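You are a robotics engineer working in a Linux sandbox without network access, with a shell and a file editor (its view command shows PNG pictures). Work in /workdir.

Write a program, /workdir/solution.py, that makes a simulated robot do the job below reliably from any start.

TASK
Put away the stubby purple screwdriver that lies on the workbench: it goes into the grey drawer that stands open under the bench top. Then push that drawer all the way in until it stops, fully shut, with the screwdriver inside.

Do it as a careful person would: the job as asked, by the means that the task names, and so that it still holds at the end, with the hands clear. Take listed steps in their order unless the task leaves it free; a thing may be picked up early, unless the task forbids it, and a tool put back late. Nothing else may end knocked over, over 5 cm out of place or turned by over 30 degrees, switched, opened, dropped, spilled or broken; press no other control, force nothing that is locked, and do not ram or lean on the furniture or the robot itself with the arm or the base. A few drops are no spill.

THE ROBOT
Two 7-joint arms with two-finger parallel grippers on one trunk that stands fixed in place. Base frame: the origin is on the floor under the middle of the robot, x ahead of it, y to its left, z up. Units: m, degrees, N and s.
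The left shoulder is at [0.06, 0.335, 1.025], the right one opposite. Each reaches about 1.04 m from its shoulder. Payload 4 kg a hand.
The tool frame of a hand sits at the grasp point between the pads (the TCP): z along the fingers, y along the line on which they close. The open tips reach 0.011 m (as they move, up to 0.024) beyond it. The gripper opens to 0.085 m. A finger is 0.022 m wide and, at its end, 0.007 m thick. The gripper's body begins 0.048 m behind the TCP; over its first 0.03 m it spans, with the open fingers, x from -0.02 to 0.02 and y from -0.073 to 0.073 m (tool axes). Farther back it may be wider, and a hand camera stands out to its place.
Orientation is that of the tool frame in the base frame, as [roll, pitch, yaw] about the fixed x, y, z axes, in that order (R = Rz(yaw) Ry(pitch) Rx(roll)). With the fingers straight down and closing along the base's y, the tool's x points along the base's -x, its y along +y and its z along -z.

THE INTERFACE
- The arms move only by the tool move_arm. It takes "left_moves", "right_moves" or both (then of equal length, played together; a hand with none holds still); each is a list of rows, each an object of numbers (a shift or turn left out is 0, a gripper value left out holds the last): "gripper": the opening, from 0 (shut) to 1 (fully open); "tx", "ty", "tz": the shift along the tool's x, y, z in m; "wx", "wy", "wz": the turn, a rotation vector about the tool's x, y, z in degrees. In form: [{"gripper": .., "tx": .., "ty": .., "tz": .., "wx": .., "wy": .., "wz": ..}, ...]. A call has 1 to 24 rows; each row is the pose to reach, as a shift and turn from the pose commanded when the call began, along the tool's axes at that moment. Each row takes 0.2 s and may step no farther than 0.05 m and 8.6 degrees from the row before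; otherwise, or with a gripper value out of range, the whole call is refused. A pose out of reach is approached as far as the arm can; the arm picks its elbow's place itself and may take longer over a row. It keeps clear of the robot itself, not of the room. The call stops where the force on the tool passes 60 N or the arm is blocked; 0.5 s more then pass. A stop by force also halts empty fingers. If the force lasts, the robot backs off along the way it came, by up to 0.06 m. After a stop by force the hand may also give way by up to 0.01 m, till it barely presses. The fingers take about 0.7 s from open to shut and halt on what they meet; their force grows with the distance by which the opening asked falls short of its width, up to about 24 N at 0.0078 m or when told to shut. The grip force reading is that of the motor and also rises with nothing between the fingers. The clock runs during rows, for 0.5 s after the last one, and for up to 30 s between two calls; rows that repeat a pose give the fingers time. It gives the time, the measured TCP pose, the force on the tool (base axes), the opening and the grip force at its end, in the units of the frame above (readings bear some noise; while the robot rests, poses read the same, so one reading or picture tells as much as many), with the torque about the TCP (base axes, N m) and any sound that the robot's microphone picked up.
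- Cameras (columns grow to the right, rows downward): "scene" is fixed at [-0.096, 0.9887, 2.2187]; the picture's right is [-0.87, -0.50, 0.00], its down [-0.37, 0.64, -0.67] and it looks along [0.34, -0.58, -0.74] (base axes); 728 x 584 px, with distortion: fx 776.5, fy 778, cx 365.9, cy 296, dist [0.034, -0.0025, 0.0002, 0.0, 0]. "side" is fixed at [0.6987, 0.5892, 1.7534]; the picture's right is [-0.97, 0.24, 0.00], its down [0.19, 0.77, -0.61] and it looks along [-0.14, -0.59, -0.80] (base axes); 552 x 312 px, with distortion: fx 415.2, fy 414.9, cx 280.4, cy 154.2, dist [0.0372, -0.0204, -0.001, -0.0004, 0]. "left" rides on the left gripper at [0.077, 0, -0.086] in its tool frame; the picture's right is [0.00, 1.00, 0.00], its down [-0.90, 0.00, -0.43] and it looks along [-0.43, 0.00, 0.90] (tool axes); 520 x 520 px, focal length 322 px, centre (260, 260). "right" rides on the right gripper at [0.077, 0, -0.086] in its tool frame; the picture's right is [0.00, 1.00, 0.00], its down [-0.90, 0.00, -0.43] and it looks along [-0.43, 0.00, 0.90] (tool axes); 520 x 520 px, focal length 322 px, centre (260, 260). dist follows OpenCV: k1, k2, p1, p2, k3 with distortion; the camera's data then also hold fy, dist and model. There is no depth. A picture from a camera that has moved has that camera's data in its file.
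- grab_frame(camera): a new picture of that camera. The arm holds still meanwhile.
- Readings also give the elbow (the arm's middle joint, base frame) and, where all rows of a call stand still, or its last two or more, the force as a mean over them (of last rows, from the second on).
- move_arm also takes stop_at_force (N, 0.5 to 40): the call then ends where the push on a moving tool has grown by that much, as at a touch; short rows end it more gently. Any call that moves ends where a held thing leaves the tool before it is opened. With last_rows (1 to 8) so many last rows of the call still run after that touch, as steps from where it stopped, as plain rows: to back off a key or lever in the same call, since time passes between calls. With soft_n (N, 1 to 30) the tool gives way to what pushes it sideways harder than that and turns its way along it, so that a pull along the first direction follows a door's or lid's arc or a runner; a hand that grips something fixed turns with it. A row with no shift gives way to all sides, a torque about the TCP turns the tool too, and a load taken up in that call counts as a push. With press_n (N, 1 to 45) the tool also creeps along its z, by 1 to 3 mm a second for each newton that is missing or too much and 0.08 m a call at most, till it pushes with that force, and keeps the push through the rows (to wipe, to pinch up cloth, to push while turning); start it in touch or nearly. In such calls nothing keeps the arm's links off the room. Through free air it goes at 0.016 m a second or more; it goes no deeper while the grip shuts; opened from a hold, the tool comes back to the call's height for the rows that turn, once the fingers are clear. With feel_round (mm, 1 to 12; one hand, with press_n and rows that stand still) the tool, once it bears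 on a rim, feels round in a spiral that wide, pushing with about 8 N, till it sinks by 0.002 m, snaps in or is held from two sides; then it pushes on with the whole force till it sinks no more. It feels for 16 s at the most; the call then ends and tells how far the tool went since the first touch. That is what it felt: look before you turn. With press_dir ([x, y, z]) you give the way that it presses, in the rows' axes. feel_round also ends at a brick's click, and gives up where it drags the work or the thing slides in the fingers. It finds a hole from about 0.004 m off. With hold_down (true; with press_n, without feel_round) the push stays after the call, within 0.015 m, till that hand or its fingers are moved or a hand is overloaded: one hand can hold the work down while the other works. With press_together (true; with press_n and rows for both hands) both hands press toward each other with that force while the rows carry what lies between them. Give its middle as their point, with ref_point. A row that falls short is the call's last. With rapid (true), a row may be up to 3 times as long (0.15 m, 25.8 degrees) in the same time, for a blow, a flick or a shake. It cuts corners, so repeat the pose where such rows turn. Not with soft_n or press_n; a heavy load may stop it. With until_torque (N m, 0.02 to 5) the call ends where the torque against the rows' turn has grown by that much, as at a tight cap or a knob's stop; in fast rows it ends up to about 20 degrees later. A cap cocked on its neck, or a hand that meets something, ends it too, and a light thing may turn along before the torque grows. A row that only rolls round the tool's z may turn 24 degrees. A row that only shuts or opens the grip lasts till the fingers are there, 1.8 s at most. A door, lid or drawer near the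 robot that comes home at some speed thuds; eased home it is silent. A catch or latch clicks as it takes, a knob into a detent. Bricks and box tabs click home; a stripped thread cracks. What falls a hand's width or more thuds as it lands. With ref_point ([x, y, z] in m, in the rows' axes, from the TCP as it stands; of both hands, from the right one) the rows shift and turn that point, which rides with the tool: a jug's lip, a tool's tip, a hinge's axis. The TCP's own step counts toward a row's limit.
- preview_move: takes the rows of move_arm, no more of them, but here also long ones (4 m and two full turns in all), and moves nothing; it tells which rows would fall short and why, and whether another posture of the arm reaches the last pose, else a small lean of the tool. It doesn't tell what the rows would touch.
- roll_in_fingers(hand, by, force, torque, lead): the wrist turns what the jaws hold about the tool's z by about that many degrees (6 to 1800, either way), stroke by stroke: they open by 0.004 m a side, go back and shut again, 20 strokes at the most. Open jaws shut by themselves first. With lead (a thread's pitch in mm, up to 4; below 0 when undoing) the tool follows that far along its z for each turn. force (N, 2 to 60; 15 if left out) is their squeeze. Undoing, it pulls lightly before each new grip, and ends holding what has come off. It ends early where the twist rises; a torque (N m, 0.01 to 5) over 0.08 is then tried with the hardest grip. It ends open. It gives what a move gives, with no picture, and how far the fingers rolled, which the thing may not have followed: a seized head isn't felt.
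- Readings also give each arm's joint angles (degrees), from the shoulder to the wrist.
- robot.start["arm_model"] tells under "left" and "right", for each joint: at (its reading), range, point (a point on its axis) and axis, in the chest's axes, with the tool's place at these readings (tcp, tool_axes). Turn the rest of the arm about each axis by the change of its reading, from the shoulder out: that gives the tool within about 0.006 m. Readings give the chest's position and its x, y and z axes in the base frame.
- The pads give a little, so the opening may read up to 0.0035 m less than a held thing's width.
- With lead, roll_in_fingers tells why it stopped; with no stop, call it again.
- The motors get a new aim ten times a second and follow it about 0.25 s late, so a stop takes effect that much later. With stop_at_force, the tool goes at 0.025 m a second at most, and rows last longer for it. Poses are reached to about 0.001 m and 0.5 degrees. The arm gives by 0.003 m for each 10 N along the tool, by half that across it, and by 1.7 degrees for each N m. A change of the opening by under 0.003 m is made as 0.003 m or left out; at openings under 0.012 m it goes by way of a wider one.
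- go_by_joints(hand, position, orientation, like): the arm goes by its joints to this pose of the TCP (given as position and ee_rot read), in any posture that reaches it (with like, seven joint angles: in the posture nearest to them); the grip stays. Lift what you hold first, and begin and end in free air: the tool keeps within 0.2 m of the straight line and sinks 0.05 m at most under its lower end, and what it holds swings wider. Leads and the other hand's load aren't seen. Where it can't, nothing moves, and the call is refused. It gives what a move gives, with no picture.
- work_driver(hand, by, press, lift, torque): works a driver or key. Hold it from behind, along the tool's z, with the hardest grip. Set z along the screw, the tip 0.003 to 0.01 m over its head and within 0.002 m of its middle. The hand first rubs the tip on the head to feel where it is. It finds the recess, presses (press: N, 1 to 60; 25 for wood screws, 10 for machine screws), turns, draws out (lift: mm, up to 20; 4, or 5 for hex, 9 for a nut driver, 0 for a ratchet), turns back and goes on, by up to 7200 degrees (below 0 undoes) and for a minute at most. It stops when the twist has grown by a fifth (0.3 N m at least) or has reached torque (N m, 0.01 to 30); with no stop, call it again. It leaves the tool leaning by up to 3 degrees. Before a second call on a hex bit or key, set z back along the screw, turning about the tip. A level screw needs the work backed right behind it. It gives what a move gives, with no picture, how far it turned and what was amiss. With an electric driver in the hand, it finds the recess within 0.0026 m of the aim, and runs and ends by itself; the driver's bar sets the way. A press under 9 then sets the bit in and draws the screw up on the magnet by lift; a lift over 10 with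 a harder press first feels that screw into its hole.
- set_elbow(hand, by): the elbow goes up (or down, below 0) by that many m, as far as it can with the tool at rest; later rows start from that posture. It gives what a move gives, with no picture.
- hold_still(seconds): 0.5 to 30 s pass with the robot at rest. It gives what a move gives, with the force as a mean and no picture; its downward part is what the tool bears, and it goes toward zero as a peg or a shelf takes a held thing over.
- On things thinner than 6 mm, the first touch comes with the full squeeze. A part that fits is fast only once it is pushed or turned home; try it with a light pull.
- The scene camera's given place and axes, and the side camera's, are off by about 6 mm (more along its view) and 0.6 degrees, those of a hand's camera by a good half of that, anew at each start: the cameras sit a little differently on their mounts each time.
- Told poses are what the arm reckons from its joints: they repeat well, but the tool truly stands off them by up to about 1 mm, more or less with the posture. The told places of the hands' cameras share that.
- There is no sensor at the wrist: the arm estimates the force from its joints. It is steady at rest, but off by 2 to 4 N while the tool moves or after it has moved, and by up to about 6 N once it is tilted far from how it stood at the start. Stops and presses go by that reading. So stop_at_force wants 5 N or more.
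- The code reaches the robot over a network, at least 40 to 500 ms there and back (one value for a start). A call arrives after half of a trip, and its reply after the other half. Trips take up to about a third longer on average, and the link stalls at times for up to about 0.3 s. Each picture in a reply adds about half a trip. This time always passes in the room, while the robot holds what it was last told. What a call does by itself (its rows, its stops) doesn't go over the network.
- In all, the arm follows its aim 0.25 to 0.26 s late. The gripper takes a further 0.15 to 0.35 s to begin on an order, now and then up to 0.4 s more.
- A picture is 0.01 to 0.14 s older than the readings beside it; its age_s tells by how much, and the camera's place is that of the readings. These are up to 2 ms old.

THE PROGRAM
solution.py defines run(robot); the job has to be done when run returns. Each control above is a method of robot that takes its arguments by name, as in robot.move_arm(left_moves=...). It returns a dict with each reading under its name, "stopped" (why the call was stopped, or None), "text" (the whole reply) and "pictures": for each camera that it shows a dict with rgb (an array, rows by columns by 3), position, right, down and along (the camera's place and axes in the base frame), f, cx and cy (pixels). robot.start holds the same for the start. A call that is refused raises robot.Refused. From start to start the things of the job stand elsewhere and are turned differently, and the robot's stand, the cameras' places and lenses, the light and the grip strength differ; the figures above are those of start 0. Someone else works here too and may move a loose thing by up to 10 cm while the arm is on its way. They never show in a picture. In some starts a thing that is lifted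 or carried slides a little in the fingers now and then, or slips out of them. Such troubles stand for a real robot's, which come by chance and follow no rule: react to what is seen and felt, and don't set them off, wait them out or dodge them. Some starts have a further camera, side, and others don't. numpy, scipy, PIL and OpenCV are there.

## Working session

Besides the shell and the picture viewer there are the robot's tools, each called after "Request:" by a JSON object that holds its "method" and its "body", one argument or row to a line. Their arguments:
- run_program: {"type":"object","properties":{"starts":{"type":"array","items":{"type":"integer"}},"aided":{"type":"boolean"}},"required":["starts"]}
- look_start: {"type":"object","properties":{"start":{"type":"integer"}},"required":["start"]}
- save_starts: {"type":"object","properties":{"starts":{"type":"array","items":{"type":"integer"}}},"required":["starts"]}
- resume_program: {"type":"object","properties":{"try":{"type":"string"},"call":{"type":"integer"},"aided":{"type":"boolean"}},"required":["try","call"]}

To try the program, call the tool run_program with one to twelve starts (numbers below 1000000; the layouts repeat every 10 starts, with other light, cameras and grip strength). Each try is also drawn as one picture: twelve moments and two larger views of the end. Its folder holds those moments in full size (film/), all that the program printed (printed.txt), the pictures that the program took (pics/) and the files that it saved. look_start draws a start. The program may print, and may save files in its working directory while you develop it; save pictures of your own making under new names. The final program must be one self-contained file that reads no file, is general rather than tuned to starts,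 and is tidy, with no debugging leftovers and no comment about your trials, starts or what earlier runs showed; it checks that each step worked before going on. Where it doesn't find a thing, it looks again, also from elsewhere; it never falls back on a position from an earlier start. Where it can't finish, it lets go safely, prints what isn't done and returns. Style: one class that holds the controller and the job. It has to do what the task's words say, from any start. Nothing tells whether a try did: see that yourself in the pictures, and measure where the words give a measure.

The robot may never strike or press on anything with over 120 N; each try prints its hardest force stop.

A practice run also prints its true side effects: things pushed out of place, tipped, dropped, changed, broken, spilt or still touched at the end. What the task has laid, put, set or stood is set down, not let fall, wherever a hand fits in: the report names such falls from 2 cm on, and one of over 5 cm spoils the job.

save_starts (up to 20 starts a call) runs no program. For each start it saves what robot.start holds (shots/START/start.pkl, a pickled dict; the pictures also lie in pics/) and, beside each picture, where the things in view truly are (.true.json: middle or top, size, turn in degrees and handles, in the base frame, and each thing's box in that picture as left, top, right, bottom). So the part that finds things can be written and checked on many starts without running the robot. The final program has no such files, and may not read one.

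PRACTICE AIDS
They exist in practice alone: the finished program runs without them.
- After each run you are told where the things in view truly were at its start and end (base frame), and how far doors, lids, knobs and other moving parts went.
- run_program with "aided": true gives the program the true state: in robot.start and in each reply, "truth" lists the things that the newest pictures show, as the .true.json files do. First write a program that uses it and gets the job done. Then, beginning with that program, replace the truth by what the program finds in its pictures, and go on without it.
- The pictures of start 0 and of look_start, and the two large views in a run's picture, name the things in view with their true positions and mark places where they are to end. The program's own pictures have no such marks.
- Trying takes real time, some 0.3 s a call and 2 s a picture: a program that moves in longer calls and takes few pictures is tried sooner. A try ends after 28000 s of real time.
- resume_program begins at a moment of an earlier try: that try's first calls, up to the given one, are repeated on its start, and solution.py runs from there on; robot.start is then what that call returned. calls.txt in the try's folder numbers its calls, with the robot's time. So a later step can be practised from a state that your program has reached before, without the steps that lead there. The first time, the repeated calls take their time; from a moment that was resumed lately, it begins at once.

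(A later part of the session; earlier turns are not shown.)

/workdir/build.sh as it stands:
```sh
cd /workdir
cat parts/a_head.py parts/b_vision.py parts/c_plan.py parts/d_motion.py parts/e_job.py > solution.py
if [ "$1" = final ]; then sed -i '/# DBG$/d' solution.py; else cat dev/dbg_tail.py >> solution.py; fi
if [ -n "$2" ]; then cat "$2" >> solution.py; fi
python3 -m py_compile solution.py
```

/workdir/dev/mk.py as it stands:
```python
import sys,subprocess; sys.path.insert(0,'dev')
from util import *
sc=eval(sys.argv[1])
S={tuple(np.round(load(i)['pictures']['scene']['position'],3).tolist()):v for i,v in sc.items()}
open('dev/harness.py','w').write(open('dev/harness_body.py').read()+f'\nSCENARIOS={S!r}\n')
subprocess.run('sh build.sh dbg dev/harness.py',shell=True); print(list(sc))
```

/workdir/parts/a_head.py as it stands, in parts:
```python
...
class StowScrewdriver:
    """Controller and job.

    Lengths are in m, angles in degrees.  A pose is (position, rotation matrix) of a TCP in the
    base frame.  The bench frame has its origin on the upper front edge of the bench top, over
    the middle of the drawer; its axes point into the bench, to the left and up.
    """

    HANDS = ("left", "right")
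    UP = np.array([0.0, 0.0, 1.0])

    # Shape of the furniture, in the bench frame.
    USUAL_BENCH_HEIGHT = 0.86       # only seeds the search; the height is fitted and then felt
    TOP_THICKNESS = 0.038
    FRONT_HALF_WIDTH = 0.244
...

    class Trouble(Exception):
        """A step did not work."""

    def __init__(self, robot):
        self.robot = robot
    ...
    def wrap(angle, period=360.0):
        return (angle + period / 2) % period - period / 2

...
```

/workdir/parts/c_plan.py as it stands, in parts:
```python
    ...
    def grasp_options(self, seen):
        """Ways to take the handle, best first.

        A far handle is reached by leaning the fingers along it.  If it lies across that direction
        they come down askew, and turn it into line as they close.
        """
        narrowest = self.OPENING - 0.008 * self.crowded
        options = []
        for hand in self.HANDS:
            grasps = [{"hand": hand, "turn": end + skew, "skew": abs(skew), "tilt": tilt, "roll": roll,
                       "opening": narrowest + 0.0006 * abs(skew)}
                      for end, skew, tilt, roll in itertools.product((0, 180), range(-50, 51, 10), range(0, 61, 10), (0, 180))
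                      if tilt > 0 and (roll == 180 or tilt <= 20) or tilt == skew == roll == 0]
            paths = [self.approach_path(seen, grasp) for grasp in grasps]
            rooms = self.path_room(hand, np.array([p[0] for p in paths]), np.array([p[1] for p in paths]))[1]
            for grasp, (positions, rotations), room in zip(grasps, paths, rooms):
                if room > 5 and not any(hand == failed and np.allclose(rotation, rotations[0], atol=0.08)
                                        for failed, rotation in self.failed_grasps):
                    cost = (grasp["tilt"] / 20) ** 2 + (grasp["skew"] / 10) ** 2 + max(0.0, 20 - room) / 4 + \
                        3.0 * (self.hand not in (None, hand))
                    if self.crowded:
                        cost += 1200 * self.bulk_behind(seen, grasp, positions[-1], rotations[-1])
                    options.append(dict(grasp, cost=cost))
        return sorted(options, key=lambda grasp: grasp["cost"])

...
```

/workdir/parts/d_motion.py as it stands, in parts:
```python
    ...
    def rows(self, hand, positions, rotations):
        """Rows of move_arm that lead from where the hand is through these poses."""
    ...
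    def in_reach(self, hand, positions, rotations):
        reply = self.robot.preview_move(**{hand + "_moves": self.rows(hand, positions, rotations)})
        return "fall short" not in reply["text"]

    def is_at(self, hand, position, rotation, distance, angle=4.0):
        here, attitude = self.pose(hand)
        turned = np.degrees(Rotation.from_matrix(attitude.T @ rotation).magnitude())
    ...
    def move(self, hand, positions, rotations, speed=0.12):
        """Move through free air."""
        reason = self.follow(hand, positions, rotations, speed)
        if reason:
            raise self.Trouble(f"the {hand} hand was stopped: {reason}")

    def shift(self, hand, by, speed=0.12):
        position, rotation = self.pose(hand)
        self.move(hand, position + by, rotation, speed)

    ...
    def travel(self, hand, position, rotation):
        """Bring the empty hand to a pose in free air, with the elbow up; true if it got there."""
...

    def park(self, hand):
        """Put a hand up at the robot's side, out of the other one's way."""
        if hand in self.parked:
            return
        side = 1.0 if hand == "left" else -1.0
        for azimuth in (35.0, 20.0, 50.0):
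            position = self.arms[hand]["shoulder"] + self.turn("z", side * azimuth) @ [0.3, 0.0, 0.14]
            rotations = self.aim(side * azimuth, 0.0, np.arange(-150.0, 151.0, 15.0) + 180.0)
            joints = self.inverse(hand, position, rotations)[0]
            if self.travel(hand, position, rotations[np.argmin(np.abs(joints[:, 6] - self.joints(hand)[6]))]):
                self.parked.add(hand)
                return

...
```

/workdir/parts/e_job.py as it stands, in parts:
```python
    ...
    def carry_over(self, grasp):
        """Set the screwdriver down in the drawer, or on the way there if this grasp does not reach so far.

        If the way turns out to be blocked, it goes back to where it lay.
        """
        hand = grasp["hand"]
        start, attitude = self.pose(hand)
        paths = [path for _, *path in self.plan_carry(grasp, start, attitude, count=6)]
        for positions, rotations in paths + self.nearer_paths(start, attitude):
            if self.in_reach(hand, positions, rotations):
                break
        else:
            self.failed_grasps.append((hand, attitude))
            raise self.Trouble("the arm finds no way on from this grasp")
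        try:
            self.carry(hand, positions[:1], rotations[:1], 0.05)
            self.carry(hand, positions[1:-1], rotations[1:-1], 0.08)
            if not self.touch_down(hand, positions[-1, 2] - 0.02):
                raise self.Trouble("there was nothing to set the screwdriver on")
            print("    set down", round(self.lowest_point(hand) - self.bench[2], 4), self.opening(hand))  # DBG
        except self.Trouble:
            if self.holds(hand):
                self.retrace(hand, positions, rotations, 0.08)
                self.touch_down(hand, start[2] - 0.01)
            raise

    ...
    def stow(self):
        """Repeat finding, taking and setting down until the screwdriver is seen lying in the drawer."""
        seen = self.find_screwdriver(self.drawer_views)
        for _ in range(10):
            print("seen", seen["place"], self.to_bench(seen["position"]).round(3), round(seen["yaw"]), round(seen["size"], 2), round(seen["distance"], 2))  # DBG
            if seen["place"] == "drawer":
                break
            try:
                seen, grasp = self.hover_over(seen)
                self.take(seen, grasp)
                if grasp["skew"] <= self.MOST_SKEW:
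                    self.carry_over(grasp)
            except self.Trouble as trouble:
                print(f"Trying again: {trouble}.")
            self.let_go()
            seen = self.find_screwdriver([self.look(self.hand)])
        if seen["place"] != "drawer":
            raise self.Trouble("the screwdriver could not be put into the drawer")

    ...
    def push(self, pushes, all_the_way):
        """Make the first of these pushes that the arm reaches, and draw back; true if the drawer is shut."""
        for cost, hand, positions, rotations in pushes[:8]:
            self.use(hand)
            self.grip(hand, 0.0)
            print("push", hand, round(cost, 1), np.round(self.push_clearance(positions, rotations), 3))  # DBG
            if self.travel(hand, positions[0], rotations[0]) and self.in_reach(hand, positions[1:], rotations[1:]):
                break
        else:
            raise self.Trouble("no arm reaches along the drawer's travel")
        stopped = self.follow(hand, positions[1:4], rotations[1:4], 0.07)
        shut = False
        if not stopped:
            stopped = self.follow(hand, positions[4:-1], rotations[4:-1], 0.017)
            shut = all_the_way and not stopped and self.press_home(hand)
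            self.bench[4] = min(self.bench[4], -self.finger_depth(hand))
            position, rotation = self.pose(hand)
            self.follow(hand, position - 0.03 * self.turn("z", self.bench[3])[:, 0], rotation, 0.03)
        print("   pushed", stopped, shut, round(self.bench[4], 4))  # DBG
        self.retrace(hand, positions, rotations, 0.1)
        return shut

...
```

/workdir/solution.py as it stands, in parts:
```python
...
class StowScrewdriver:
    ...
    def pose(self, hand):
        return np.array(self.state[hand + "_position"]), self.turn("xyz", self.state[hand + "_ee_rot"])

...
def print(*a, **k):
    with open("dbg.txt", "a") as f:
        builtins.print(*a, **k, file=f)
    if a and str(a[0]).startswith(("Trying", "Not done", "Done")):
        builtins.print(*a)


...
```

```bash
cd /workdir && python3 - <<'E'
import glob,re,numpy as np
seen={}
for f in sorted(glob.glob('runs/0*/dbg.txt')):
    for l in open(f):
        if 'pushed' in l and '/' in l:
            t=[tuple(map(float,x)) for x in re.findall(r'(-?[\d.]+)/(-?\d+)',l)]
            seen[f.split('start')[1].split('/')[0]]=(np.median([x[1] for x in t[:4]]),t[-1][1],t[-1][0])
print(sorted(v[0] for v in seen.values())); print(sorted(v[1] for v in seen.values())); print(sorted(v[2] for v in seen.values()))
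E
python3 - <<'E'
p='/workdir/parts/d_motion.py'; s=open(p).read()
s=s.replace('''            except self.Trouble as trouble:
                print("refused", trouble)  # DBG
''','''            except self.Trouble:
                print("refused")  # DBG
''')
open(p,'w').write(s)
p='/workdir/parts/e_job.py'; s=open(p).read()
s=s.replace("for cost, hand, positions, rotations in pushes[:8]:","for _, hand, positions, rotations in pushes[:8]:").replace("round(cost, 1), np.round(self.push_cl","round(_, 1), np.round(self.push_cl")
open(p,'w').write(s)
E
sh build.sh final; python3 -m pyflakes solution.py 2>&1 | head; awk 'length>120{print FILENAME":"FNR": "length}' solution.py; python3 - <<'E'
import re,ast
s=open('/workdir/solution.py').read()
names=set(re.findall(r'def (\w+)',s))|set(re.findall(r'^    ([A-Z_]+) =',s,re.M))|set(re.findall(r'self\.(\w+) =',s))
print([n for n in names if len(re.findall(r'\b'+n+r'\b',s))<2])
t=ast.parse(s)
for f in ast.walk(t):
    if isinstance(f,ast.FunctionDef):
        st={n.id for n in ast.walk(f) if isinstance(n,ast.Name) and isinstance(n.ctx,ast.Store)}|{a.arg for a in f.args.args}
        ld={n.id for n in ast.walk(f) if isinstance(n,ast.Name) and isinstance(n.ctx,ast.Load)}
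        u=st-ld-{'_','self','cls'}
        if u: print(f.name,u)
E
wc -l solution.py
```

```text
[np.float64(2.5), np.float64(3.0), np.float64(3.0), np.float64(4.5), np.float64(6.0), np.float64(6.5), np.float64(6.5), np.float64(6.5), np.float64(6.5), np.float64(7.0), np.float64(7.0), np.float64(7.5), np.float64(8.5), np.float64(8.5), np.float64(9.0), np.float64(9.0), np.float64(10.0), np.float64(10.0), np.float64(10.5), np.float64(11.0), np.float64(11.0), np.float64(11.5), np.float64(11.5), np.float64(11.5), np.float64(13.5), np.float64(16.0), np.float64(18.0), np.float64(18.0), np.float64(18.5), np.float64(18.5), np.float64(19.0), np.float64(23.5)]
[17.0, 18.0, 18.0, 19.0, 19.0, 20.0, 20.0, 20.0, 21.0, 21.0, 22.0, 22.0, 22.0, 23.0, 23.0, 23.0, 23.0, 24.0, 24.0, 24.0, 26.0, 29.0, 29.0, 30.0, 30.0, 31.0, 31.0, 32.0, 33.0, 33.0, 35.0, 35.0]
[50.1, 50.3, 53.9, 54.5, 55.0, 56.0, 56.2, 56.2, 56.2, 56.6, 56.9, 57.0, 57.1, 57.2, 57.3, 57.4, 57.6, 57.6, 57.9, 57.9, 58.0, 58.0, 58.3, 59.2, 59.6, 59.7, 60.2, 60.7, 60.9, 63.3, 67.4, 70.9]
python3.13: No module named pyflakes
solution.py:535: 126
solution.py:595: 121
solution.py:617: 122
solution.py:915: 121
['__init__']
1078 solution.py
```

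```bash
cd /workdir && for n in 535 595 617 915; do sed -n "$((n-1)),$((n+2))p" solution.py; echo ---; done; grep -n -i -E "start [0-9]|trial|earlier|debug|DBG|TODO|harness" solution.py
```

```text
                       "opening": narrowest + 0.0006 * abs(skew)}
                      for end, skew, tilt, roll in itertools.product((0, 180), range(-50, 51, 10), range(0, 61, 10), (0, 180))
                      if tilt > 0 and (roll == 180 or tilt <= 20) or tilt == skew == roll == 0]
            paths = [self.approach_path(seen, grasp) for grasp in grasps]
---
        spins = [spin for spin in self.wrap(across, 15.0) + np.arange(-195, 196, 15)]
        choices = list(itertools.product(spins, (middle - 0.02, middle, middle + 0.02), (-0.12, -0.06, 0.0, 0.06, 0.12)))
        paths = [self.carry_path(start, rotation, grasp, *choice) for choice in choices]
        joints, rooms = self.path_room(hand, np.array([p[0] for p in paths]), np.array([p[1] for p in paths]))
---
        way = (self.from_bench((0.08, 0.0, 0.0)) - start) * [1, 1, 0]
        return [(np.vstack([np.linspace(lifted, lifted + share * way, 5), start + share * way]), np.array([rotation] * 6))
                for share in (1.0, 0.6, 0.3)]

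---
            positions, rotations = self.approach_path(seen, grasp)
            if not (self.travel(hand, positions[0], rotations[0]) and self.in_reach(hand, positions[1:], rotations[1:])):
                self.failed_grasps.append((hand, rotations[0]))
                continue
---
```

```bash
cd /workdir && cp -r parts parts_v2 && python3 - <<'E'
import re
def sub(p,a,b):
    s=open(p).read(); assert a in s,(p,a); open(p,'w').write(s.replace(a,b))
P='parts/c_plan.py'
sub(P,'''        options = []
        for hand in self.HANDS:
            grasps = [{"hand": hand, "turn": end + skew, "skew": abs(skew), "tilt": tilt, "roll": roll,
                       "opening": narrowest + 0.0006 * abs(skew)}
                      for end, skew, tilt, roll in itertools.product((0, 180), range(-50, 51, 10), range(0, 61, 10), (0, 180))
''','''        choices = list(itertools.product((0, 180), range(-50, 51, 10), range(0, 61, 10), (0, 180)))
        options = []
        for hand in self.HANDS:
            grasps = [{"hand": hand, "turn": end + skew, "skew": abs(skew), "tilt": tilt, "roll": roll,
                       "opening": narrowest + 0.0006 * abs(skew)}
                      for end, skew, tilt, roll in choices
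''')
sub(P,'''        spins = [spin for spin in self.wrap(across, 15.0) + np.arange(-195, 196, 15)]
        choices = list(itertools.product(spins, (middle - 0.02, middle, middle + 0.02), (-0.12, -0.06, 0.0, 0.06, 0.12)))
''','''        spins = self.wrap(across, 15.0) + np.arange(-195, 196, 15)
        choices = list(itertools.product(spins, middle + np.linspace(-0.02, 0.02, 3), np.linspace(-0.12, 0.12, 5)))
''')
sub(P,'''        return [(np.vstack([np.linspace(lifted, lifted + share * way, 5), start + share * way]), np.array([rotation] * 6))
''','''        rotations = np.array([rotation] * 6)
        return [(np.vstack([np.linspace(lifted, lifted + share * way, 5), start + share * way]), rotations)
''')
M='parts/d_motion.py'
sub(M,'''        reply = self.robot.preview_move(**{hand + "_moves": self.rows(hand, positions, rotations)})
        return''','''        try:
            reply = self.robot.preview_move(**{hand + "_moves": self.rows(hand, positions, rotations)})
        except self.robot.Refused:
            return False
        return''')
sub(M,'''    def park(self, hand):''','''    def get_ready(self, hand, positions, rotations):
        """Bring the empty hand to the beginning of a path; true if it got there and can go on along it."""
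        return self.travel(hand, positions[0], rotations[0]) and self.in_reach(hand, positions[1:], rotations[1:])

    def park(self, hand):''')
J='parts/e_job.py'
sub(J,'''if not (self.travel(hand, positions[0], rotations[0]) and self.in_reach(hand, positions[1:], rotations[1:])):''','''if not self.get_ready(hand, positions, rotations):''')
sub(J,'''if self.travel(hand, positions[0], rotations[0]) and self.in_reach(hand, positions[1:], rotations[1:]):''','''if self.get_ready(hand, positions, rotations):''')
H='parts/a_head.py'
sub(H,'''    class Trouble(Exception):
        """A step did not work."""

''','')
sub(H,'''    the middle of the drawer; its axes point into the bench, to the left and up.
''','''    the middle of the drawer; its axes ("deep", "wide", z) point into the bench, to the left and up.
    A step that does not work raises RuntimeError.
''')
for p in (P,M,J,H,'parts/b_vision.py'):
    s=open(p).read().replace('self.Trouble','RuntimeError'); open(p,'w').write(s)
E
grep -n "self.shift\|def shift" parts/*.py dev/harness_body.py | cut -c1-100; sh build.sh final; awk 'length>120{print FILENAME":"FNR": "length}' solution.py; grep -c "^class\|^    class" solution.py
```

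```text
parts/d_motion.py:64:    def shift(self, hand, by, speed=0.12):
dev/harness_body.py:90:            self.grip(hand, 0.028); self.shift(hand, 0.05 * self.UP, 0.05)
1
```

```bash
cd /workdir && python3 - <<'E'
p='parts/d_motion.py'; s=open(p).read()
blk='''    def shift(self, hand, by, speed=0.12):
        position, rotation = self.pose(hand)
        self.move(hand, position + by, rotation, speed)

'''
assert blk in s; open(p,'w').write(s.replace(blk,''))
p='dev/harness_body.py'; s=open(p).read(); open(p,'w').write(s.replace("    sc = {}\n","    sc = {}\n"+blk))
E
sh build.sh final; python3 - <<'E'
import re
s=open('/workdir/solution.py').read()
names=set(re.findall(r'^    def (\w+)',s,re.M))|set(re.findall(r'^    ([A-Z_]+) =',s,re.M))
print([n for n in names if not re.findall(r'(?:self|cls)\.'+n+r'\b',s)])
print([n for n in set(re.findall(r'self\.(\w+) =',s)) if len(re.findall(r'self\.'+n+r'\b',s))<2])
E
tail -25 solution.py; grep -n "open(\|print(" solution.py
```

```text
['__init__', 'run']
[]
        """
        leaning = [(first, last) for first in (30, 45, 60, 75) for last in (65, 75, 85) if first <= last]
        for _ in range(4):
            pushes = self.plan_push(self.SHUT_DEPTH, -0.145, leaning)
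            if self.bench[4] > 0.12 and (not pushes or pushes[0][0] > 8):
                self.push(self.plan_push(-0.06, -0.08, [(tilt, tilt) for tilt in (10, 20, 30)]), False)
            elif self.push(pushes, True):
                return
        raise RuntimeError("the drawer did not go all the way in")

    def run(self):
        left_to_do = "the screwdriver is not in the drawer and the drawer is not shut"
        try:
            self.find_drawer()
            self.stow()
            left_to_do = "the screwdriver is in the drawer, but the drawer is not shut"
            self.shut_drawer()
            print("Done: the screwdriver is in the drawer and the drawer is shut.")
        except RuntimeError as trouble:
            print(f"Not done: {left_to_do}, as {trouble}.")
            self.let_go()


def run(robot):
    StowScrewdriver(robot).run()
1007:                print(f"Trying again: {trouble}.")
1074:            print("Done: the screwdriver is in the drawer and the drawer is shut.")
1076:            print(f"Not done: {left_to_do}, as {trouble}.")
```

Request:
{"method": "run_program", "body": {
  "starts": [41000,52011,63022,74033,85044,96055,107066,118077,129088,130099]
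}}

```text
start 41000: the program ran to its end; ended at 105 s after 49 calls; force stops 0; side effects: none; picture: runs/013_start41000/film.png
truly, at the start (base frame, m): purple stubby screwdriver middle [0.867, -0.052, 0.871], turned 79.0 degrees; left workbench drawer inside top [0.754, 0.005, 0.707], turned -90.0 degrees; left workbench drawer middle [0.641, 0.005, 0.735], slid to 0.27 (shut 0.0, open 0.565)
truly, at the end (base frame, m): purple stubby screwdriver middle [0.824, 0.023, 0.718], turned 90.0 degrees; left workbench drawer middle [0.911, 0.005, 0.735], slid to -0.0 (shut 0.0, open 0.565)
truly, parts that move: left workbench drawer slides from 0 (shut) to 565 (open) mm: 270 at the start, -0 to 270 on the way, -0 at the end; relay tester key slides from 0 (shut) to 2 (open) mm: -0 at the start, -0 to -0 on the way, -0 at the end; fuse tester key slides from 0 (shut) to 2 (open) mm: -0 at the start, -0 to -0 on the way, -0 at the end; right air box clip turns from 0 (shut) to 70 (open) degrees: -0 at the start, -0 to -0 on the way, -0 at the end
Done: the screwdriver is in the drawer and the drawer is shut.

start 52011: the program ran to its end; ended at 106 s after 49 calls; force stops 0; side effects: none; picture: runs/013_start52011/film.png
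truly, at the start (base frame, m): purple stubby screwdriver middle [0.733, 0.382, 0.871], turned 147.0 degrees; left workbench drawer inside top [0.6, 0.254, 0.707], turned -45.0 degrees; left workbench drawer middle [0.52, 0.175, 0.735], slid to 0.27 (shut 0.0, open 0.565); new air filter middle [0.636, 0.594, 0.89], turned -45.0 degrees; new blue fifteen amp fuse middle [0.749, 0.453, 0.875], turned -45.0 degrees; fifteen amp spare fuse holder middle [0.749, 0.453, 0.866], turned -45.0 degrees; new green thirty amp fuse middle [0.799, 0.502, 0.875], turned -45.0 degrees; fuse tester key middle [0.833, 0.381, 0.89], slid to -0.0 (shut 0.0, open 0.002); thirty amp spare fuse holder middle [0.799, 0.502, 0.866], turned -45.0 degrees; fuse tester middle [0.855, 0.403, 0.879], turned -45.0 degrees
truly, at the end (base frame, m): purple stubby screwdriver middle [0.657, 0.296, 0.718], turned -46.0 degrees; left workbench drawer middle [0.711, 0.366, 0.735], slid to -0.0 (shut 0.0, open 0.565)
truly, parts that move: left workbench drawer slides from 0 (shut) to 565 (open) mm: 270 at the start, -0 to 270 on the way, -0 at the end; fuse tester key slides from 0 (shut) to 2 (open) mm: -0 at the start, -0 to -0 on the way, -0 at the end; relay tester key slides from 0 (shut) to 2 (open) mm: -0 at the start, -0 to -0 on the way, -0 at the end; right air box clip turns from 0 (shut) to 70 (open) degrees: -0 at the start, -0 to -0 on the way, -0 at the end; middle workbench drawer slides from 0 (shut) to 565 (open) mm: 0 at the start, 0 to 0 on the way, 0 at the end
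Done: the screwdriver is in the drawer and the drawer is shut.

start 63022: the program ran to its end; ended at 121 s after 49 calls; force stops 0; side effects: none; picture: runs/013_start63022/film.png
truly, at the start (base frame, m): purple stubby screwdriver middle [0.907, 0.016, 0.871], turned -9.0 degrees; left workbench drawer middle [0.641, 0.005, 0.735], slid to 0.27 (shut 0.0, open 0.565)
truly, at the end (base frame, m): purple stubby screwdriver middle [0.824, -0.008, 0.718], turned -90.0 degrees; left workbench drawer middle [0.911, 0.005, 0.735], slid to -0.0 (shut 0.0, open 0.565)
truly, parts that move: left workbench drawer slides from 0 (shut) to 565 (open) mm: 270 at the start, -0 to 270 on the way, -0 at the end; fuse tester key slides from 0 (shut) to 2 (open) mm: -0 at the start, -0 to -0 on the way, -0 at the end; relay tester key slides from 0 (shut) to 2 (open) mm: -0 at the start, -0 to -0 on the way, -0 at the end; middle workbench drawer slides from 0 (shut) to 565 (open) mm: 0 at the start, 0 to 0 on the way, 0 at the end
Done: the screwdriver is in the drawer and the drawer is shut.

start 74033: the program ran to its end; ended at 105 s after 47 calls; force stops 0; side effects: none; picture: runs/013_start74033/film.png
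truly, at the start (base frame, m): purple stubby screwdriver middle [0.72, 0.06, 0.871], turned -46.0 degrees; left workbench drawer inside top [0.6, 0.254, 0.707], turned -45.0 degrees; left workbench drawer middle [0.52, 0.175, 0.735], slid to 0.27 (shut 0.0, open 0.565); new air filter middle [0.636, 0.594, 0.89], turned -45.0 degrees; new blue fifteen amp fuse middle [0.749, 0.453, 0.875], turned -45.0 degrees; fifteen amp spare fuse holder middle [0.749, 0.453, 0.866], turned -45.0 degrees; new green thirty amp fuse middle [0.799, 0.502, 0.875], turned -45.0 degrees; fuse tester key middle [0.833, 0.381, 0.89], slid to -0.0 (shut 0.0, open 0.002); thirty amp spare fuse holder middle [0.799, 0.502, 0.866], turned -45.0 degrees; fuse tester middle [0.855, 0.403, 0.879], turned -45.0 degrees
truly, at the end (base frame, m): purple stubby screwdriver middle [0.743, 0.209, 0.718], turned -45.0 degrees; left workbench drawer middle [0.711, 0.366, 0.735], slid to -0.0 (shut 0.0, open 0.565)
truly, parts that move: left workbench drawer slides from 0 (shut) to 565 (open) mm: 270 at the start, -0 to 270 on the way, -0 at the end; fuse tester key slides from 0 (shut) to 2 (open) mm: -0 at the start, -0 to -0 on the way, -0 at the end; middle workbench drawer slides from 0 (shut) to 565 (open) mm: 0 at the start, 0 to 0 on the way, 0 at the end
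Done: the screwdriver is in the drawer and the drawer is shut.

start 85044: the program ran to its end; ended at 102 s after 47 calls; force stops 0; side effects: none; picture: runs/013_start85044/film.png
truly, at the start (base frame, m): purple stubby screwdriver middle [0.642, -0.107, 0.871], turned 5.0 degrees; left workbench drawer middle [0.528, -0.167, 0.735], slid to 0.27 (shut 0.0, open 0.565)
truly, at the end (base frame, m): purple stubby screwdriver middle [0.67, -0.28, 0.718], turned 45.0 degrees; left workbench drawer middle [0.719, -0.358, 0.735], slid to -0.0 (shut 0.0, open 0.565)
truly, parts that move: left workbench drawer slides from 0 (shut) to 565 (open) mm: 270 at the start, -0 to 270 on the way, -0 at the end; fuse tester key slides from 0 (shut) to 2 (open) mm: -0 at the start, -0 to -0 on the way, -0 at the end; relay tester key slides from 0 (shut) to 2 (open) mm: -0 at the start, -0 to -0 on the way, -0 at the end
Done: the screwdriver is in the drawer and the drawer is shut.

start 96055: the program ran to its end; ended at 108 s after 48 calls; force stops 0; side effects: none; picture: runs/013_start96055/film.png
truly, at the start (base frame, m): purple stubby screwdriver middle [0.454, -0.377, 0.871], turned 14.0 degrees; left workbench drawer inside top [0.608, -0.317, 0.707], turned -135.0 degrees; left workbench drawer middle [0.528, -0.238, 0.735], slid to 0.27 (shut 0.0, open 0.565); test pen key middle [0.552, -0.7, 0.88], slid to -0.0 (shut 0.0, open 0.002); relay tester key middle [0.649, -0.635, 0.89], slid to -0.0 (shut 0.0, open 0.002); brake fluid test pen middle [0.508, -0.743, 0.87], turned -135.0 degrees; fuse tester key middle [0.734, -0.55, 0.89], slid to -0.0 (shut 0.0, open 0.002); relay tester middle [0.672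, -0.658, 0.879], turned -135.0 degrees; fuse tester middle [0.757, -0.573, 0.879], turned -135.0 degrees; brass hose union middle [0.531, -0.826, 0.872], turned -135.0 degrees; new blue fifteen amp fuse middle [0.806, -0.467, 0.875], turned -135.0 degrees
truly, at the end (base frame, m): purple stubby screwdriver middle [0.664, -0.359, 0.718], turned 45.0 degrees; left workbench drawer middle [0.719, -0.429, 0.735], slid to -0.0 (shut 0.0, open 0.565)
truly, parts that move: left workbench drawer slides from 0 (shut) to 565 (open) mm: 270 at the start, -0 to 270 on the way, -0 at the end; test pen key slides from 0 (shut) to 2 (open) mm: -0 at the start, -0 to -0 on the way, -0 at the end; relay tester key slides from 0 (shut) to 2 (open) mm: -0 at the start, -0 to -0 on the way, -0 at the end; fuse tester key slides from 0 (shut) to 2 (open) mm: -0 at the start, -0 to -0 on the way, -0 at the end; middle workbench drawer slides from 0 (shut) to 565 (open) mm: 0 at the start, 0 to 0 on the way, 0 at the end
Done: the screwdriver is in the drawer and the drawer is shut.

start 107066: the program ran to its end; ended at 98 s after 48 calls; force stops 0; side effects: none; picture: runs/013_start107066/film.png
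truly, at the start (base frame, m): purple stubby screwdriver middle [0.675, -0.069, 0.871], turned 52.0 degrees; left workbench drawer inside top [0.608, -0.246, 0.707], turned -135.0 degrees; left workbench drawer middle [0.528, -0.167, 0.735], slid to 0.27 (shut 0.0, open 0.565); fuse tester key middle [0.734, -0.479, 0.89], slid to -0.0 (shut 0.0, open 0.002); relay tester key middle [0.649, -0.564, 0.89], slid to -0.0 (shut 0.0, open 0.002); new blue fifteen amp fuse middle [0.806, -0.396, 0.875], turned -135.0 degrees; fifteen amp spare fuse holder middle [0.806, -0.396, 0.866], turned -135.0 degrees; fuse tester middle [0.757, -0.502, 0.879], turned -135.0 degrees; relay tester middle [0.672, -0.587, 0.879], turned -135.0 degrees; brake fluid test pen middle [0.509, -0.672, 0.87], turned -135.0 degrees
truly, at the end (base frame, m): purple stubby screwdriver middle [0.681, -0.222, 0.718], turned 105.0 degrees; left workbench drawer middle [0.719, -0.358, 0.735], slid to -0.0 (shut 0.0, open 0.565)
truly, parts that move: left workbench drawer slides from 0 (shut) to 565 (open) mm: 270 at the start, -0 to 270 on the way, -0 at the end; fuse tester key slides from 0 (shut) to 2 (open) mm: -0 at the start, -0 to -0 on the way, -0 at the end; relay tester key slides from 0 (shut) to 2 (open) mm: -0 at the start, -0 to -0 on the way, -0 at the end
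Done: the screwdriver is in the drawer and the drawer is shut.

start 118077: the program ran to its end; ended at 104 s after 47 calls; force stops 0; side effects: none; picture: runs/013_start118077/film.png
truly, at the start (base frame, m): purple stubby screwdriver middle [0.408, -0.384, 0.871], turned -87.0 degrees; left workbench drawer middle [0.528, -0.167, 0.735], slid to 0.27 (shut 0.0, open 0.565); test pen key middle [0.552, -0.629, 0.88], slid to -0.0 (shut 0.0, open 0.002); brake fluid test pen middle [0.509, -0.672, 0.87], turned -135.0 degrees; relay tester key middle [0.649, -0.564, 0.89], slid to -0.0 (shut 0.0, open 0.002); relay tester middle [0.672, -0.587, 0.879], turned -135.0 degrees; brass hose union middle [0.531, -0.755, 0.872], turned -135.0 degrees; fuse tester key middle [0.734, -0.479, 0.89], slid to -0.0 (shut 0.0, open 0.002); breather valve middle [0.616, -0.727, 0.872], turned -135.0 degrees; fuse tester middle [0.757, -0.502, 0.879], turned -135.0 degrees; black charger clamp middle [0.372, -0.844, 0.869], turned -135.0 degrees
truly, at the end (base frame, m): purple stubby screwdriver middle [0.648, -0.31, 0.718], turned -134.0 degrees; left workbench drawer middle [0.719, -0.358, 0.735], slid to -0.0 (shut 0.0, open 0.565)
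truly, parts that move: left workbench drawer slides from 0 (shut) to 565 (open) mm: 270 at the start, -0 to 270 on the way, -0 at the end; test pen key slides from 0 (shut) to 2 (open) mm: -0 at the start, -0 to -0 on the way, -0 at the end; relay tester key slides from 0 (shut) to 2 (open) mm: -0 at the start, -0 to -0 on the way, -0 at the end; fuse tester key slides from 0 (shut) to 2 (open) mm: -0 at the start, -0 to -0 on the way, -0 at the end; middle workbench drawer slides from 0 (shut) to 565 (open) mm: 0 at the start, 0 to 0 on the way, 0 at the end
Done: the screwdriver is in the drawer and the drawer is shut.

start 129088: the program ran to its end; ended at 137 s after 56 calls; force stops 0; side effects: none; picture: runs/013_start129088/film.png
truly, at the start (base frame, m): purple stubby screwdriver middle [0.652, 0.099, 0.871], turned -145.0 degrees; left workbench drawer middle [0.541, 0.205, 0.735], slid to 0.27 (shut 0.0, open 0.565)
truly, at the end (base frame, m): purple stubby screwdriver middle [0.721, 0.181, 0.718], turned -89.0 degrees; left workbench drawer middle [0.811, 0.205, 0.735], slid to -0.0 (shut 0.0, open 0.565)
truly, parts that move: left workbench drawer slides from 0 (shut) to 565 (open) mm: 270 at the start, -0 to 270 on the way, -0 at the end; fuse tester key slides from 0 (shut) to 2 (open) mm: -0 at the start, -0 to -0 on the way, -0 at the end; relay tester key slides from 0 (shut) to 2 (open) mm: -0 at the start, -0 to -0 on the way, -0 at the end; middle workbench drawer slides from 0 (shut) to 565 (open) mm: 0 at the start, 0 to 0 on the way, 0 at the end
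Done: the screwdriver is in the drawer and the drawer is shut.

start 130099: the program ran to its end; ended at 118 s after 48 calls; force stops 0; side effects: none; picture: runs/013_start130099/film.png
truly, at the start (base frame, m): purple stubby screwdriver middle [0.792, 0.2, 0.871], turned -72.0 degrees; left workbench drawer inside top [0.671, 0.325, 0.707], turned -45.0 degrees; left workbench drawer middle [0.591, 0.245, 0.735], slid to 0.27 (shut 0.0, open 0.565)
truly, at the end (base frame, m): purple stubby screwdriver middle [0.704, 0.344, 0.718], turned -90.0 degrees; left workbench drawer middle [0.782, 0.436, 0.735], slid to -0.0 (shut 0.0, open 0.565)
truly, parts that move: left workbench drawer slides from 0 (shut) to 565 (open) mm: 270 at the start, -0 to 270 on the way, -0 at the end; fuse tester key slides from 0 (shut) to 2 (open) mm: -0 at the start, -0 to -0 on the way, -0 at the end; middle workbench drawer slides from 0 (shut) to 565 (open) mm: 0 at the start, 0 to 0 on the way, 0 at the end
Done: the screwdriver is in the drawer and the drawer is shut.
```

View /workdir/runs/013_start129088/film.png

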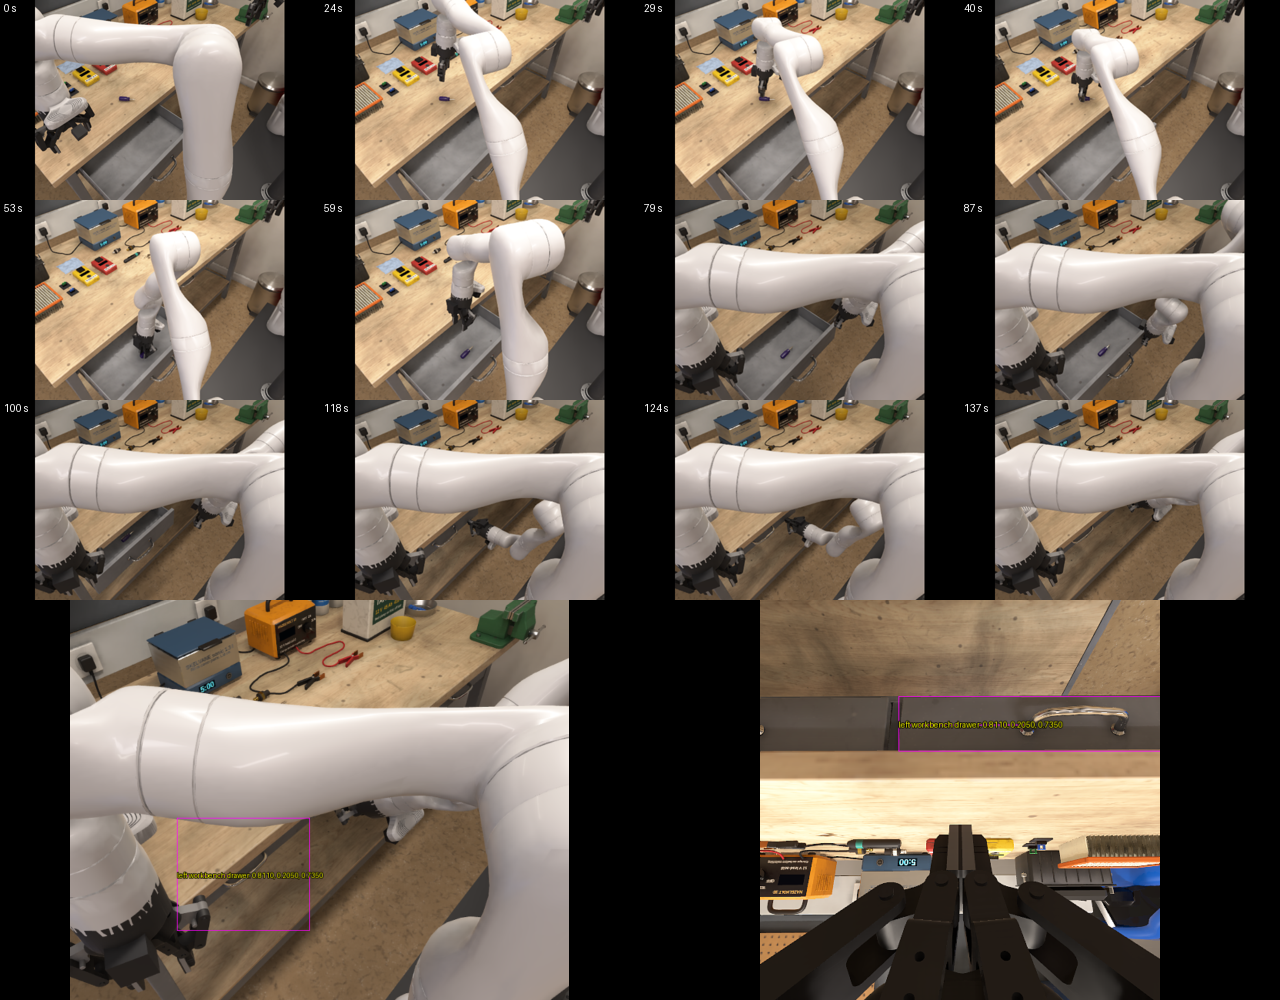

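```bash
cd /workdir && cp solution.py final_v3.py && python3 dev/mk.py '{2:dict(skew=(50,40)),0:dict(skew=(50,30)),1:dict(place=(0.25,0.2,90,0.018)),453:dict(place=(0.25,0.2,90,0.022)),9:dict(place=(0.28,0.03,20,0)),14:dict(slip=[0,4],stale=(0.07,-0.07,50)),6:dict(late=0.03),8:dict(place=(0.26,0.2,75,0.0))}'
```

```text
[2, 0, 1, 453, 9, 14, 6, 8]
```

Request:
{"method": "run_program", "body": {
  "starts": [2,0,1,453,9,14,6,8]
}}

```text
start 2: the program ran to its end; ended at 120 s after 65 calls; force stops 0; side effects: none; picture: runs/014_start2/film.png
truly, at the start (base frame, m): purple stubby screwdriver middle [0.907, 0.016, 0.871], turned -9.0 degrees; left workbench drawer inside top [0.754, 0.005, 0.707], turned -90.0 degrees; left workbench drawer middle [0.641, 0.005, 0.735], slid to 0.27 (shut 0.0, open 0.565)
truly, at the end (base frame, m): purple stubby screwdriver middle [0.827, 0.021, 0.718], turned 89.0 degrees; left workbench drawer middle [0.911, 0.005, 0.735], slid to -0.0 (shut 0.0, open 0.565)
truly, parts that move: left workbench drawer slides from 0 (shut) to 565 (open) mm: 270 at the start, -0 to 270 on the way, -0 at the end; fuse tester key slides from 0 (shut) to 2 (open) mm: -0 at the start, -0 to -0 on the way, -0 at the end; relay tester key slides from 0 (shut) to 2 (open) mm: -0 at the start, -0 to -0 on the way, -0 at the end; right air box clip turns from 0 (shut) to 70 (open) degrees: -0 at the start, -0 to -0 on the way, -0 at the end
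scenario {'skew': (50, 40)}
Done: the screwdriver is in the drawer and the drawer is shut.

start 0: the program ran to its end; ended at 123 s after 66 calls; force stops 0; side effects: none; picture: runs/014_start0/film.png
truly, at the start (base frame, m): purple stubby screwdriver middle [0.867, -0.052, 0.871], turned 79.0 degrees; left workbench drawer middle [0.641, 0.005, 0.735], slid to 0.27 (shut 0.0, open 0.565)
truly, at the end (base frame, m): purple stubby screwdriver middle [0.823, 0.017, 0.718], turned 90.0 degrees; left workbench drawer middle [0.911, 0.005, 0.735], slid to -0.0 (shut 0.0, open 0.565)
truly, parts that move: left workbench drawer slides from 0 (shut) to 565 (open) mm: 270 at the start, -0 to 270 on the way, -0 at the end; fuse tester key slides from 0 (shut) to 2 (open) mm: -0 at the start, -0 to -0 on the way, -0 at the end; relay tester key slides from 0 (shut) to 2 (open) mm: -0 at the start, -0 to -0 on the way, -0 at the end; right air box clip turns from 0 (shut) to 70 (open) degrees: -0 at the start, -0 to -0 on the way, -0 at the end; test pen key slides from 0 (shut) to 2 (open) mm: -0 at the start, -0 to -0 on the way, -0 at the end; middle workbench drawer slides from 0 (shut) to 565 (open) mm: 0 at the start, 0 to 0 on the way, 0 at the end
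scenario {'skew': (50, 30)}
Done: the screwdriver is in the drawer and the drawer is shut.

start 1: the program ran to its end; ended at 313 s after 197 calls; force stops 0; side effects: none; picture: runs/014_start1/film.png
truly, at the start (base frame, m): purple stubby screwdriver middle [0.733, 0.381, 0.871], turned 147.0 degrees; left workbench drawer middle [0.52, 0.174, 0.735], slid to 0.27 (shut 0.0, open 0.565); new air filter middle [0.636, 0.594, 0.89], turned -45.0 degrees; new blue fifteen amp fuse middle [0.75, 0.453, 0.875], turned -45.0 degrees; fifteen amp spare fuse holder middle [0.75, 0.453, 0.866], turned -45.0 degrees; new green thirty amp fuse middle [0.799, 0.502, 0.875], turned -45.0 degrees; fuse tester key middle [0.833, 0.38, 0.89], slid to -0.0 (shut 0.0, open 0.002); thirty amp spare fuse holder middle [0.799, 0.502, 0.866], turned -45.0 degrees; fuse tester middle [0.856, 0.403, 0.879], turned -45.0 degrees
truly, at the end (base frame, m): purple stubby screwdriver middle [0.574, 0.516, 0.871], turned 55.0 degrees; left workbench drawer middle [0.52, 0.174, 0.735], slid to 0.27 (shut 0.0, open 0.565); new air filter middle [0.648, 0.605, 0.89], turned -45.0 degrees; new blue fifteen amp fuse middle [0.75, 0.453, 0.875], turned -45.0 degrees; fifteen amp spare fuse holder middle [0.75, 0.453, 0.866], turned -45.0 degrees; new green thirty amp fuse middle [0.799, 0.502, 0.875], turned -45.0 degrees; thirty amp spare fuse holder middle [0.799, 0.502, 0.866], turned -45.0 degrees; fuse tester key middle [0.833, 0.38, 0.89], slid to -0.0 (shut 0.0, open 0.002); fuse tester middle [0.856, 0.403, 0.879], turned -45.0 degrees; left air box clip middle [0.713, 0.8, 0.949], turned to -0.0 degrees (shut 0.0, open 70.0); right air box clip middle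 [0.899, 0.614, 0.949], turned to -0.0 degrees (shut 0.0, open 70.0); air box lid middle [0.849, 0.75, 0.983], turned -45.0 degrees; air filter box middle [0.84, 0.758, 0.91], turned -45.0 degrees; relay tester key middle [0.918, 0.296, 0.89], slid to -0.0 (shut 0.0, open 0.002); blue rag middle [0.972, 0.513, 0.862], its own corners [[0.893, 0.522, 0.861], [0.977, 0.435, 0.861], [1.049, 0.507, 0.861], [0.964, 0.591, 0.863]], 91% lying open; relay tester middle [0.94, 0.318, 0.879], turned -45.0 degrees
truly, parts that move: left workbench drawer slides from 0 (shut) to 565 (open) mm: 270 at the start, 270 to 270 on the way, 270 at the end; fuse tester key slides from 0 (shut) to 2 (open) mm: -0 at the start, -0 to -0 on the way, -0 at the end; relay tester key slides from 0 (shut) to 2 (open) mm: -0 at the start, -0 to -0 on the way, -0 at the end; right air box clip turns from 0 (shut) to 70 (open) degrees: -0 at the start, -0 to -0 on the way, -0 at the end; left air box clip turns from 0 (shut) to 70 (open) degrees: -0 at the start, -0 to -0 on the way, -0 at the end
scenario {'place': (0.25, 0.2, 90, 0.018)}
Trying again: the fingers missed the handle.
Trying again: the fingers missed the handle.
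Trying again: the handle does not lie between the fingers.
Trying again: the handle does not lie between the fingers.
Trying again: the handle does not lie between the fingers.
Trying again: the handle does not lie between the fingers.
Trying again: the handle does not lie between the fingers.
Trying again: the handle does not lie between the fingers.
Not done: the screwdriver is not in the drawer and the drawer is not shut, as the screwdriver could not be put into the drawer.

start 453: the program ran to its end; ended at 296 s after 184 calls; force stops 0; side effects: none; picture: runs/014_start453/film.png
truly, at the start (base frame, m): purple stubby screwdriver middle [0.72, 0.059, 0.871], turned -46.0 degrees; left workbench drawer middle [0.52, 0.174, 0.735], slid to 0.27 (shut 0.0, open 0.565); new blue fifteen amp fuse middle [0.75, 0.453, 0.875], turned -45.0 degrees; fifteen amp spare fuse holder middle [0.75, 0.453, 0.866], turned -45.0 degrees; new air filter middle [0.636, 0.594, 0.89], turned -45.0 degrees; fuse tester key middle [0.833, 0.38, 0.89], slid to -0.0 (shut 0.0, open 0.002)
truly, at the end (base frame, m): purple stubby screwdriver middle [0.584, 0.503, 0.871], turned -45.0 degrees; left workbench drawer middle [0.52, 0.174, 0.735], slid to 0.27 (shut 0.0, open 0.565); new air filter middle [0.657, 0.617, 0.89], turned -42.0 degrees; new blue fifteen amp fuse middle [0.75, 0.453, 0.875], turned -45.0 degrees; fifteen amp spare fuse holder middle [0.75, 0.453, 0.866], turned -45.0 degrees; thirty amp spare fuse holder middle [0.799, 0.502, 0.866], turned -45.0 degrees; fuse tester middle [0.856, 0.403, 0.879], turned -45.0 degrees; right air box clip middle [0.899, 0.614, 0.949], turned to -0.0 degrees (shut 0.0, open 70.0); air box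 lid middle [0.849, 0.75, 0.983], turned -45.0 degrees; air filter box middle [0.84, 0.758, 0.91], turned -45.0 degrees; blue rag middle [0.972, 0.513, 0.862], its own corners [[0.893, 0.522, 0.861], [0.977, 0.435, 0.861], [1.049, 0.507, 0.861], [0.964, 0.591, 0.863]], 91% lying open; relay tester middle [0.94, 0.318, 0.879], turned -45.0 degrees
truly, parts that move: left workbench drawer slides from 0 (shut) to 565 (open) mm: 270 at the start, 270 to 270 on the way, 270 at the end; fuse tester key slides from 0 (shut) to 2 (open) mm: -0 at the start, -0 to -0 on the way, -0 at the end; middle workbench drawer slides from 0 (shut) to 565 (open) mm: 0 at the start, 0 to 0 on the way, 0 at the end; right air box clip turns from 0 (shut) to 70 (open) degrees: -0 at the start, -0 to -0 on the way, -0 at the end
scenario {'place': (0.25, 0.2, 90, 0.022)}
Trying again: the handle does not lie between the fingers.
Trying again: the fingers did not find the bench top.
Trying again: the fingers did not find the bench top.
Trying again: the fingers did not find the bench top.
Trying again: the fingers did not find the bench top.
Trying again: the fingers did not find the bench top.
Trying again: the fingers did not find the bench top.
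Trying again: the fingers did not find the bench top.
Trying again: the fingers did not find the bench top.
Trying again: the fingers did not find the bench top.
Not done: the screwdriver is not in the drawer and the drawer is not shut, as the screwdriver could not be put into the drawer.

start 9: the program ran to its end; ended at 158 s after 80 calls; force stops 0; side effects: none; picture: runs/014_start9/film.png
truly, at the start (base frame, m): purple stubby screwdriver middle [0.792, 0.2, 0.871], turned -72.0 degrees; left workbench drawer inside top [0.671, 0.325, 0.707], turned -45.0 degrees; left workbench drawer middle [0.591, 0.245, 0.735], slid to 0.27 (shut 0.0, open 0.565)
truly, at the end (base frame, m): purple stubby screwdriver middle [0.667, 0.425, 0.718], turned 136.0 degrees; left workbench drawer middle [0.782, 0.436, 0.735], slid to -0.0 (shut 0.0, open 0.565)
truly, parts that move: left workbench drawer slides from 0 (shut) to 565 (open) mm: 270 at the start, -0 to 270 on the way, -0 at the end; fuse tester key slides from 0 (shut) to 2 (open) mm: -0 at the start, -0 to -0 on the way, -0 at the end; relay tester key slides from 0 (shut) to 2 (open) mm: -0 at the start, -0 to -0 on the way, -0 at the end; test pen key slides from 0 (shut) to 2 (open) mm: -0 at the start, -0 to -0 on the way, -0 at the end; middle workbench drawer slides from 0 (shut) to 565 (open) mm: 0 at the start, 0 to 0 on the way, 0 at the end; right air box clip turns from 0 (shut) to 70 (open) degrees: -0 at the start, -0 to -0 on the way, -0 at the end
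scenario {'place': (0.28, 0.03, 20, 0)}
Done: the screwdriver is in the drawer and the drawer is shut.

start 14: the program ran to its end; ended at 153 s after 95 calls; force stops 0; side effects: none; picture: runs/014_start14/film.png
truly, at the start (base frame, m): purple stubby screwdriver middle [0.642, -0.107, 0.871], turned 5.0 degrees; left workbench drawer middle [0.528, -0.167, 0.735], slid to 0.27 (shut 0.0, open 0.565); test pen key middle [0.552, -0.629, 0.88], slid to -0.0 (shut 0.0, open 0.002); relay tester key middle [0.649, -0.564, 0.89], slid to -0.0 (shut 0.0, open 0.002); brake fluid test pen middle [0.508, -0.672, 0.87], turned -135.0 degrees; fuse tester key middle [0.734, -0.479, 0.89], slid to -0.0 (shut 0.0, open 0.002); relay tester middle [0.672, -0.587, 0.879], turned -135.0 degrees
truly, at the end (base frame, m): purple stubby screwdriver middle [0.672, -0.286, 0.718], turned 45.0 degrees; left workbench drawer middle [0.719, -0.358, 0.735], slid to -0.0 (shut 0.0, open 0.565)
truly, parts that move: left workbench drawer slides from 0 (shut) to 565 (open) mm: 270 at the start, -0 to 270 on the way, -0 at the end; test pen key slides from 0 (shut) to 2 (open) mm: -0 at the start, -0 to -0 on the way, -0 at the end; relay tester key slides from 0 (shut) to 2 (open) mm: -0 at the start, -0 to -0 on the way, -0 at the end; fuse tester key slides from 0 (shut) to 2 (open) mm: -0 at the start, -0 to -0 on the way, -0 at the end
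scenario {'slip': [0, 4], 'stale': (0.07, -0.07, 50)}
Trying again: the screwdriver slipped out of the fingers.
Trying again: the screwdriver slipped out of the fingers.
Done: the screwdriver is in the drawer and the drawer is shut.

start 6: the program ran to its end; ended at 131 s after 62 calls; force stops 0; side effects: none; picture: runs/014_start6/film.png
truly, at the start (base frame, m): purple stubby screwdriver middle [0.675, -0.069, 0.871], turned 52.0 degrees; left workbench drawer middle [0.528, -0.167, 0.735], slid to 0.27 (shut 0.0, open 0.565); test pen key middle [0.552, -0.629, 0.88], slid to -0.0 (shut 0.0, open 0.002); relay tester key middle [0.649, -0.564, 0.89], slid to -0.0 (shut 0.0, open 0.002); brake fluid test pen middle [0.508, -0.672, 0.87], turned -135.0 degrees; fuse tester key middle [0.734, -0.479, 0.89], slid to -0.0 (shut 0.0, open 0.002); relay tester middle [0.672, -0.587, 0.879], turned -135.0 degrees
truly, at the end (base frame, m): purple stubby screwdriver middle [0.751, -0.198, 0.718], turned 46.0 degrees; left workbench drawer middle [0.719, -0.358, 0.735], slid to -0.0 (shut 0.0, open 0.565)
truly, parts that move: left workbench drawer slides from 0 (shut) to 565 (open) mm: 270 at the start, -0 to 270 on the way, -0 at the end; test pen key slides from 0 (shut) to 2 (open) mm: -0 at the start, -0 to -0 on the way, -0 at the end; relay tester key slides from 0 (shut) to 2 (open) mm: -0 at the start, -0 to -0 on the way, -0 at the end; fuse tester key slides from 0 (shut) to 2 (open) mm: -0 at the start, -0 to -0 on the way, -0 at the end
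scenario {'late': 0.03}
Trying again: the handle does not lie between the fingers.
Done: the screwdriver is in the drawer and the drawer is shut.

start 8: the program ran to its end; ended at 188 s after 88 calls; force stops 0; side effects: none; picture: runs/014_start8/film.png
truly, at the start (base frame, m): purple stubby screwdriver middle [0.652, 0.099, 0.871], turned -145.0 degrees; left workbench drawer middle [0.541, 0.205, 0.735], slid to 0.27 (shut 0.0, open 0.565)
truly, at the end (base frame, m): purple stubby screwdriver middle [0.719, 0.19, 0.718], turned -91.0 degrees; left workbench drawer middle [0.811, 0.205, 0.735], slid to -0.0 (shut 0.0, open 0.565)
truly, parts that move: left workbench drawer slides from 0 (shut) to 565 (open) mm: 270 at the start, -0 to 270 on the way, -0 at the end; middle workbench drawer slides from 0 (shut) to 565 (open) mm: 0 at the start, 0 to 0 on the way, 0 at the end
scenario {'place': (0.26, 0.2, 75, 0.0)}
Done: the screwdriver is in the drawer and the drawer is shut.
```

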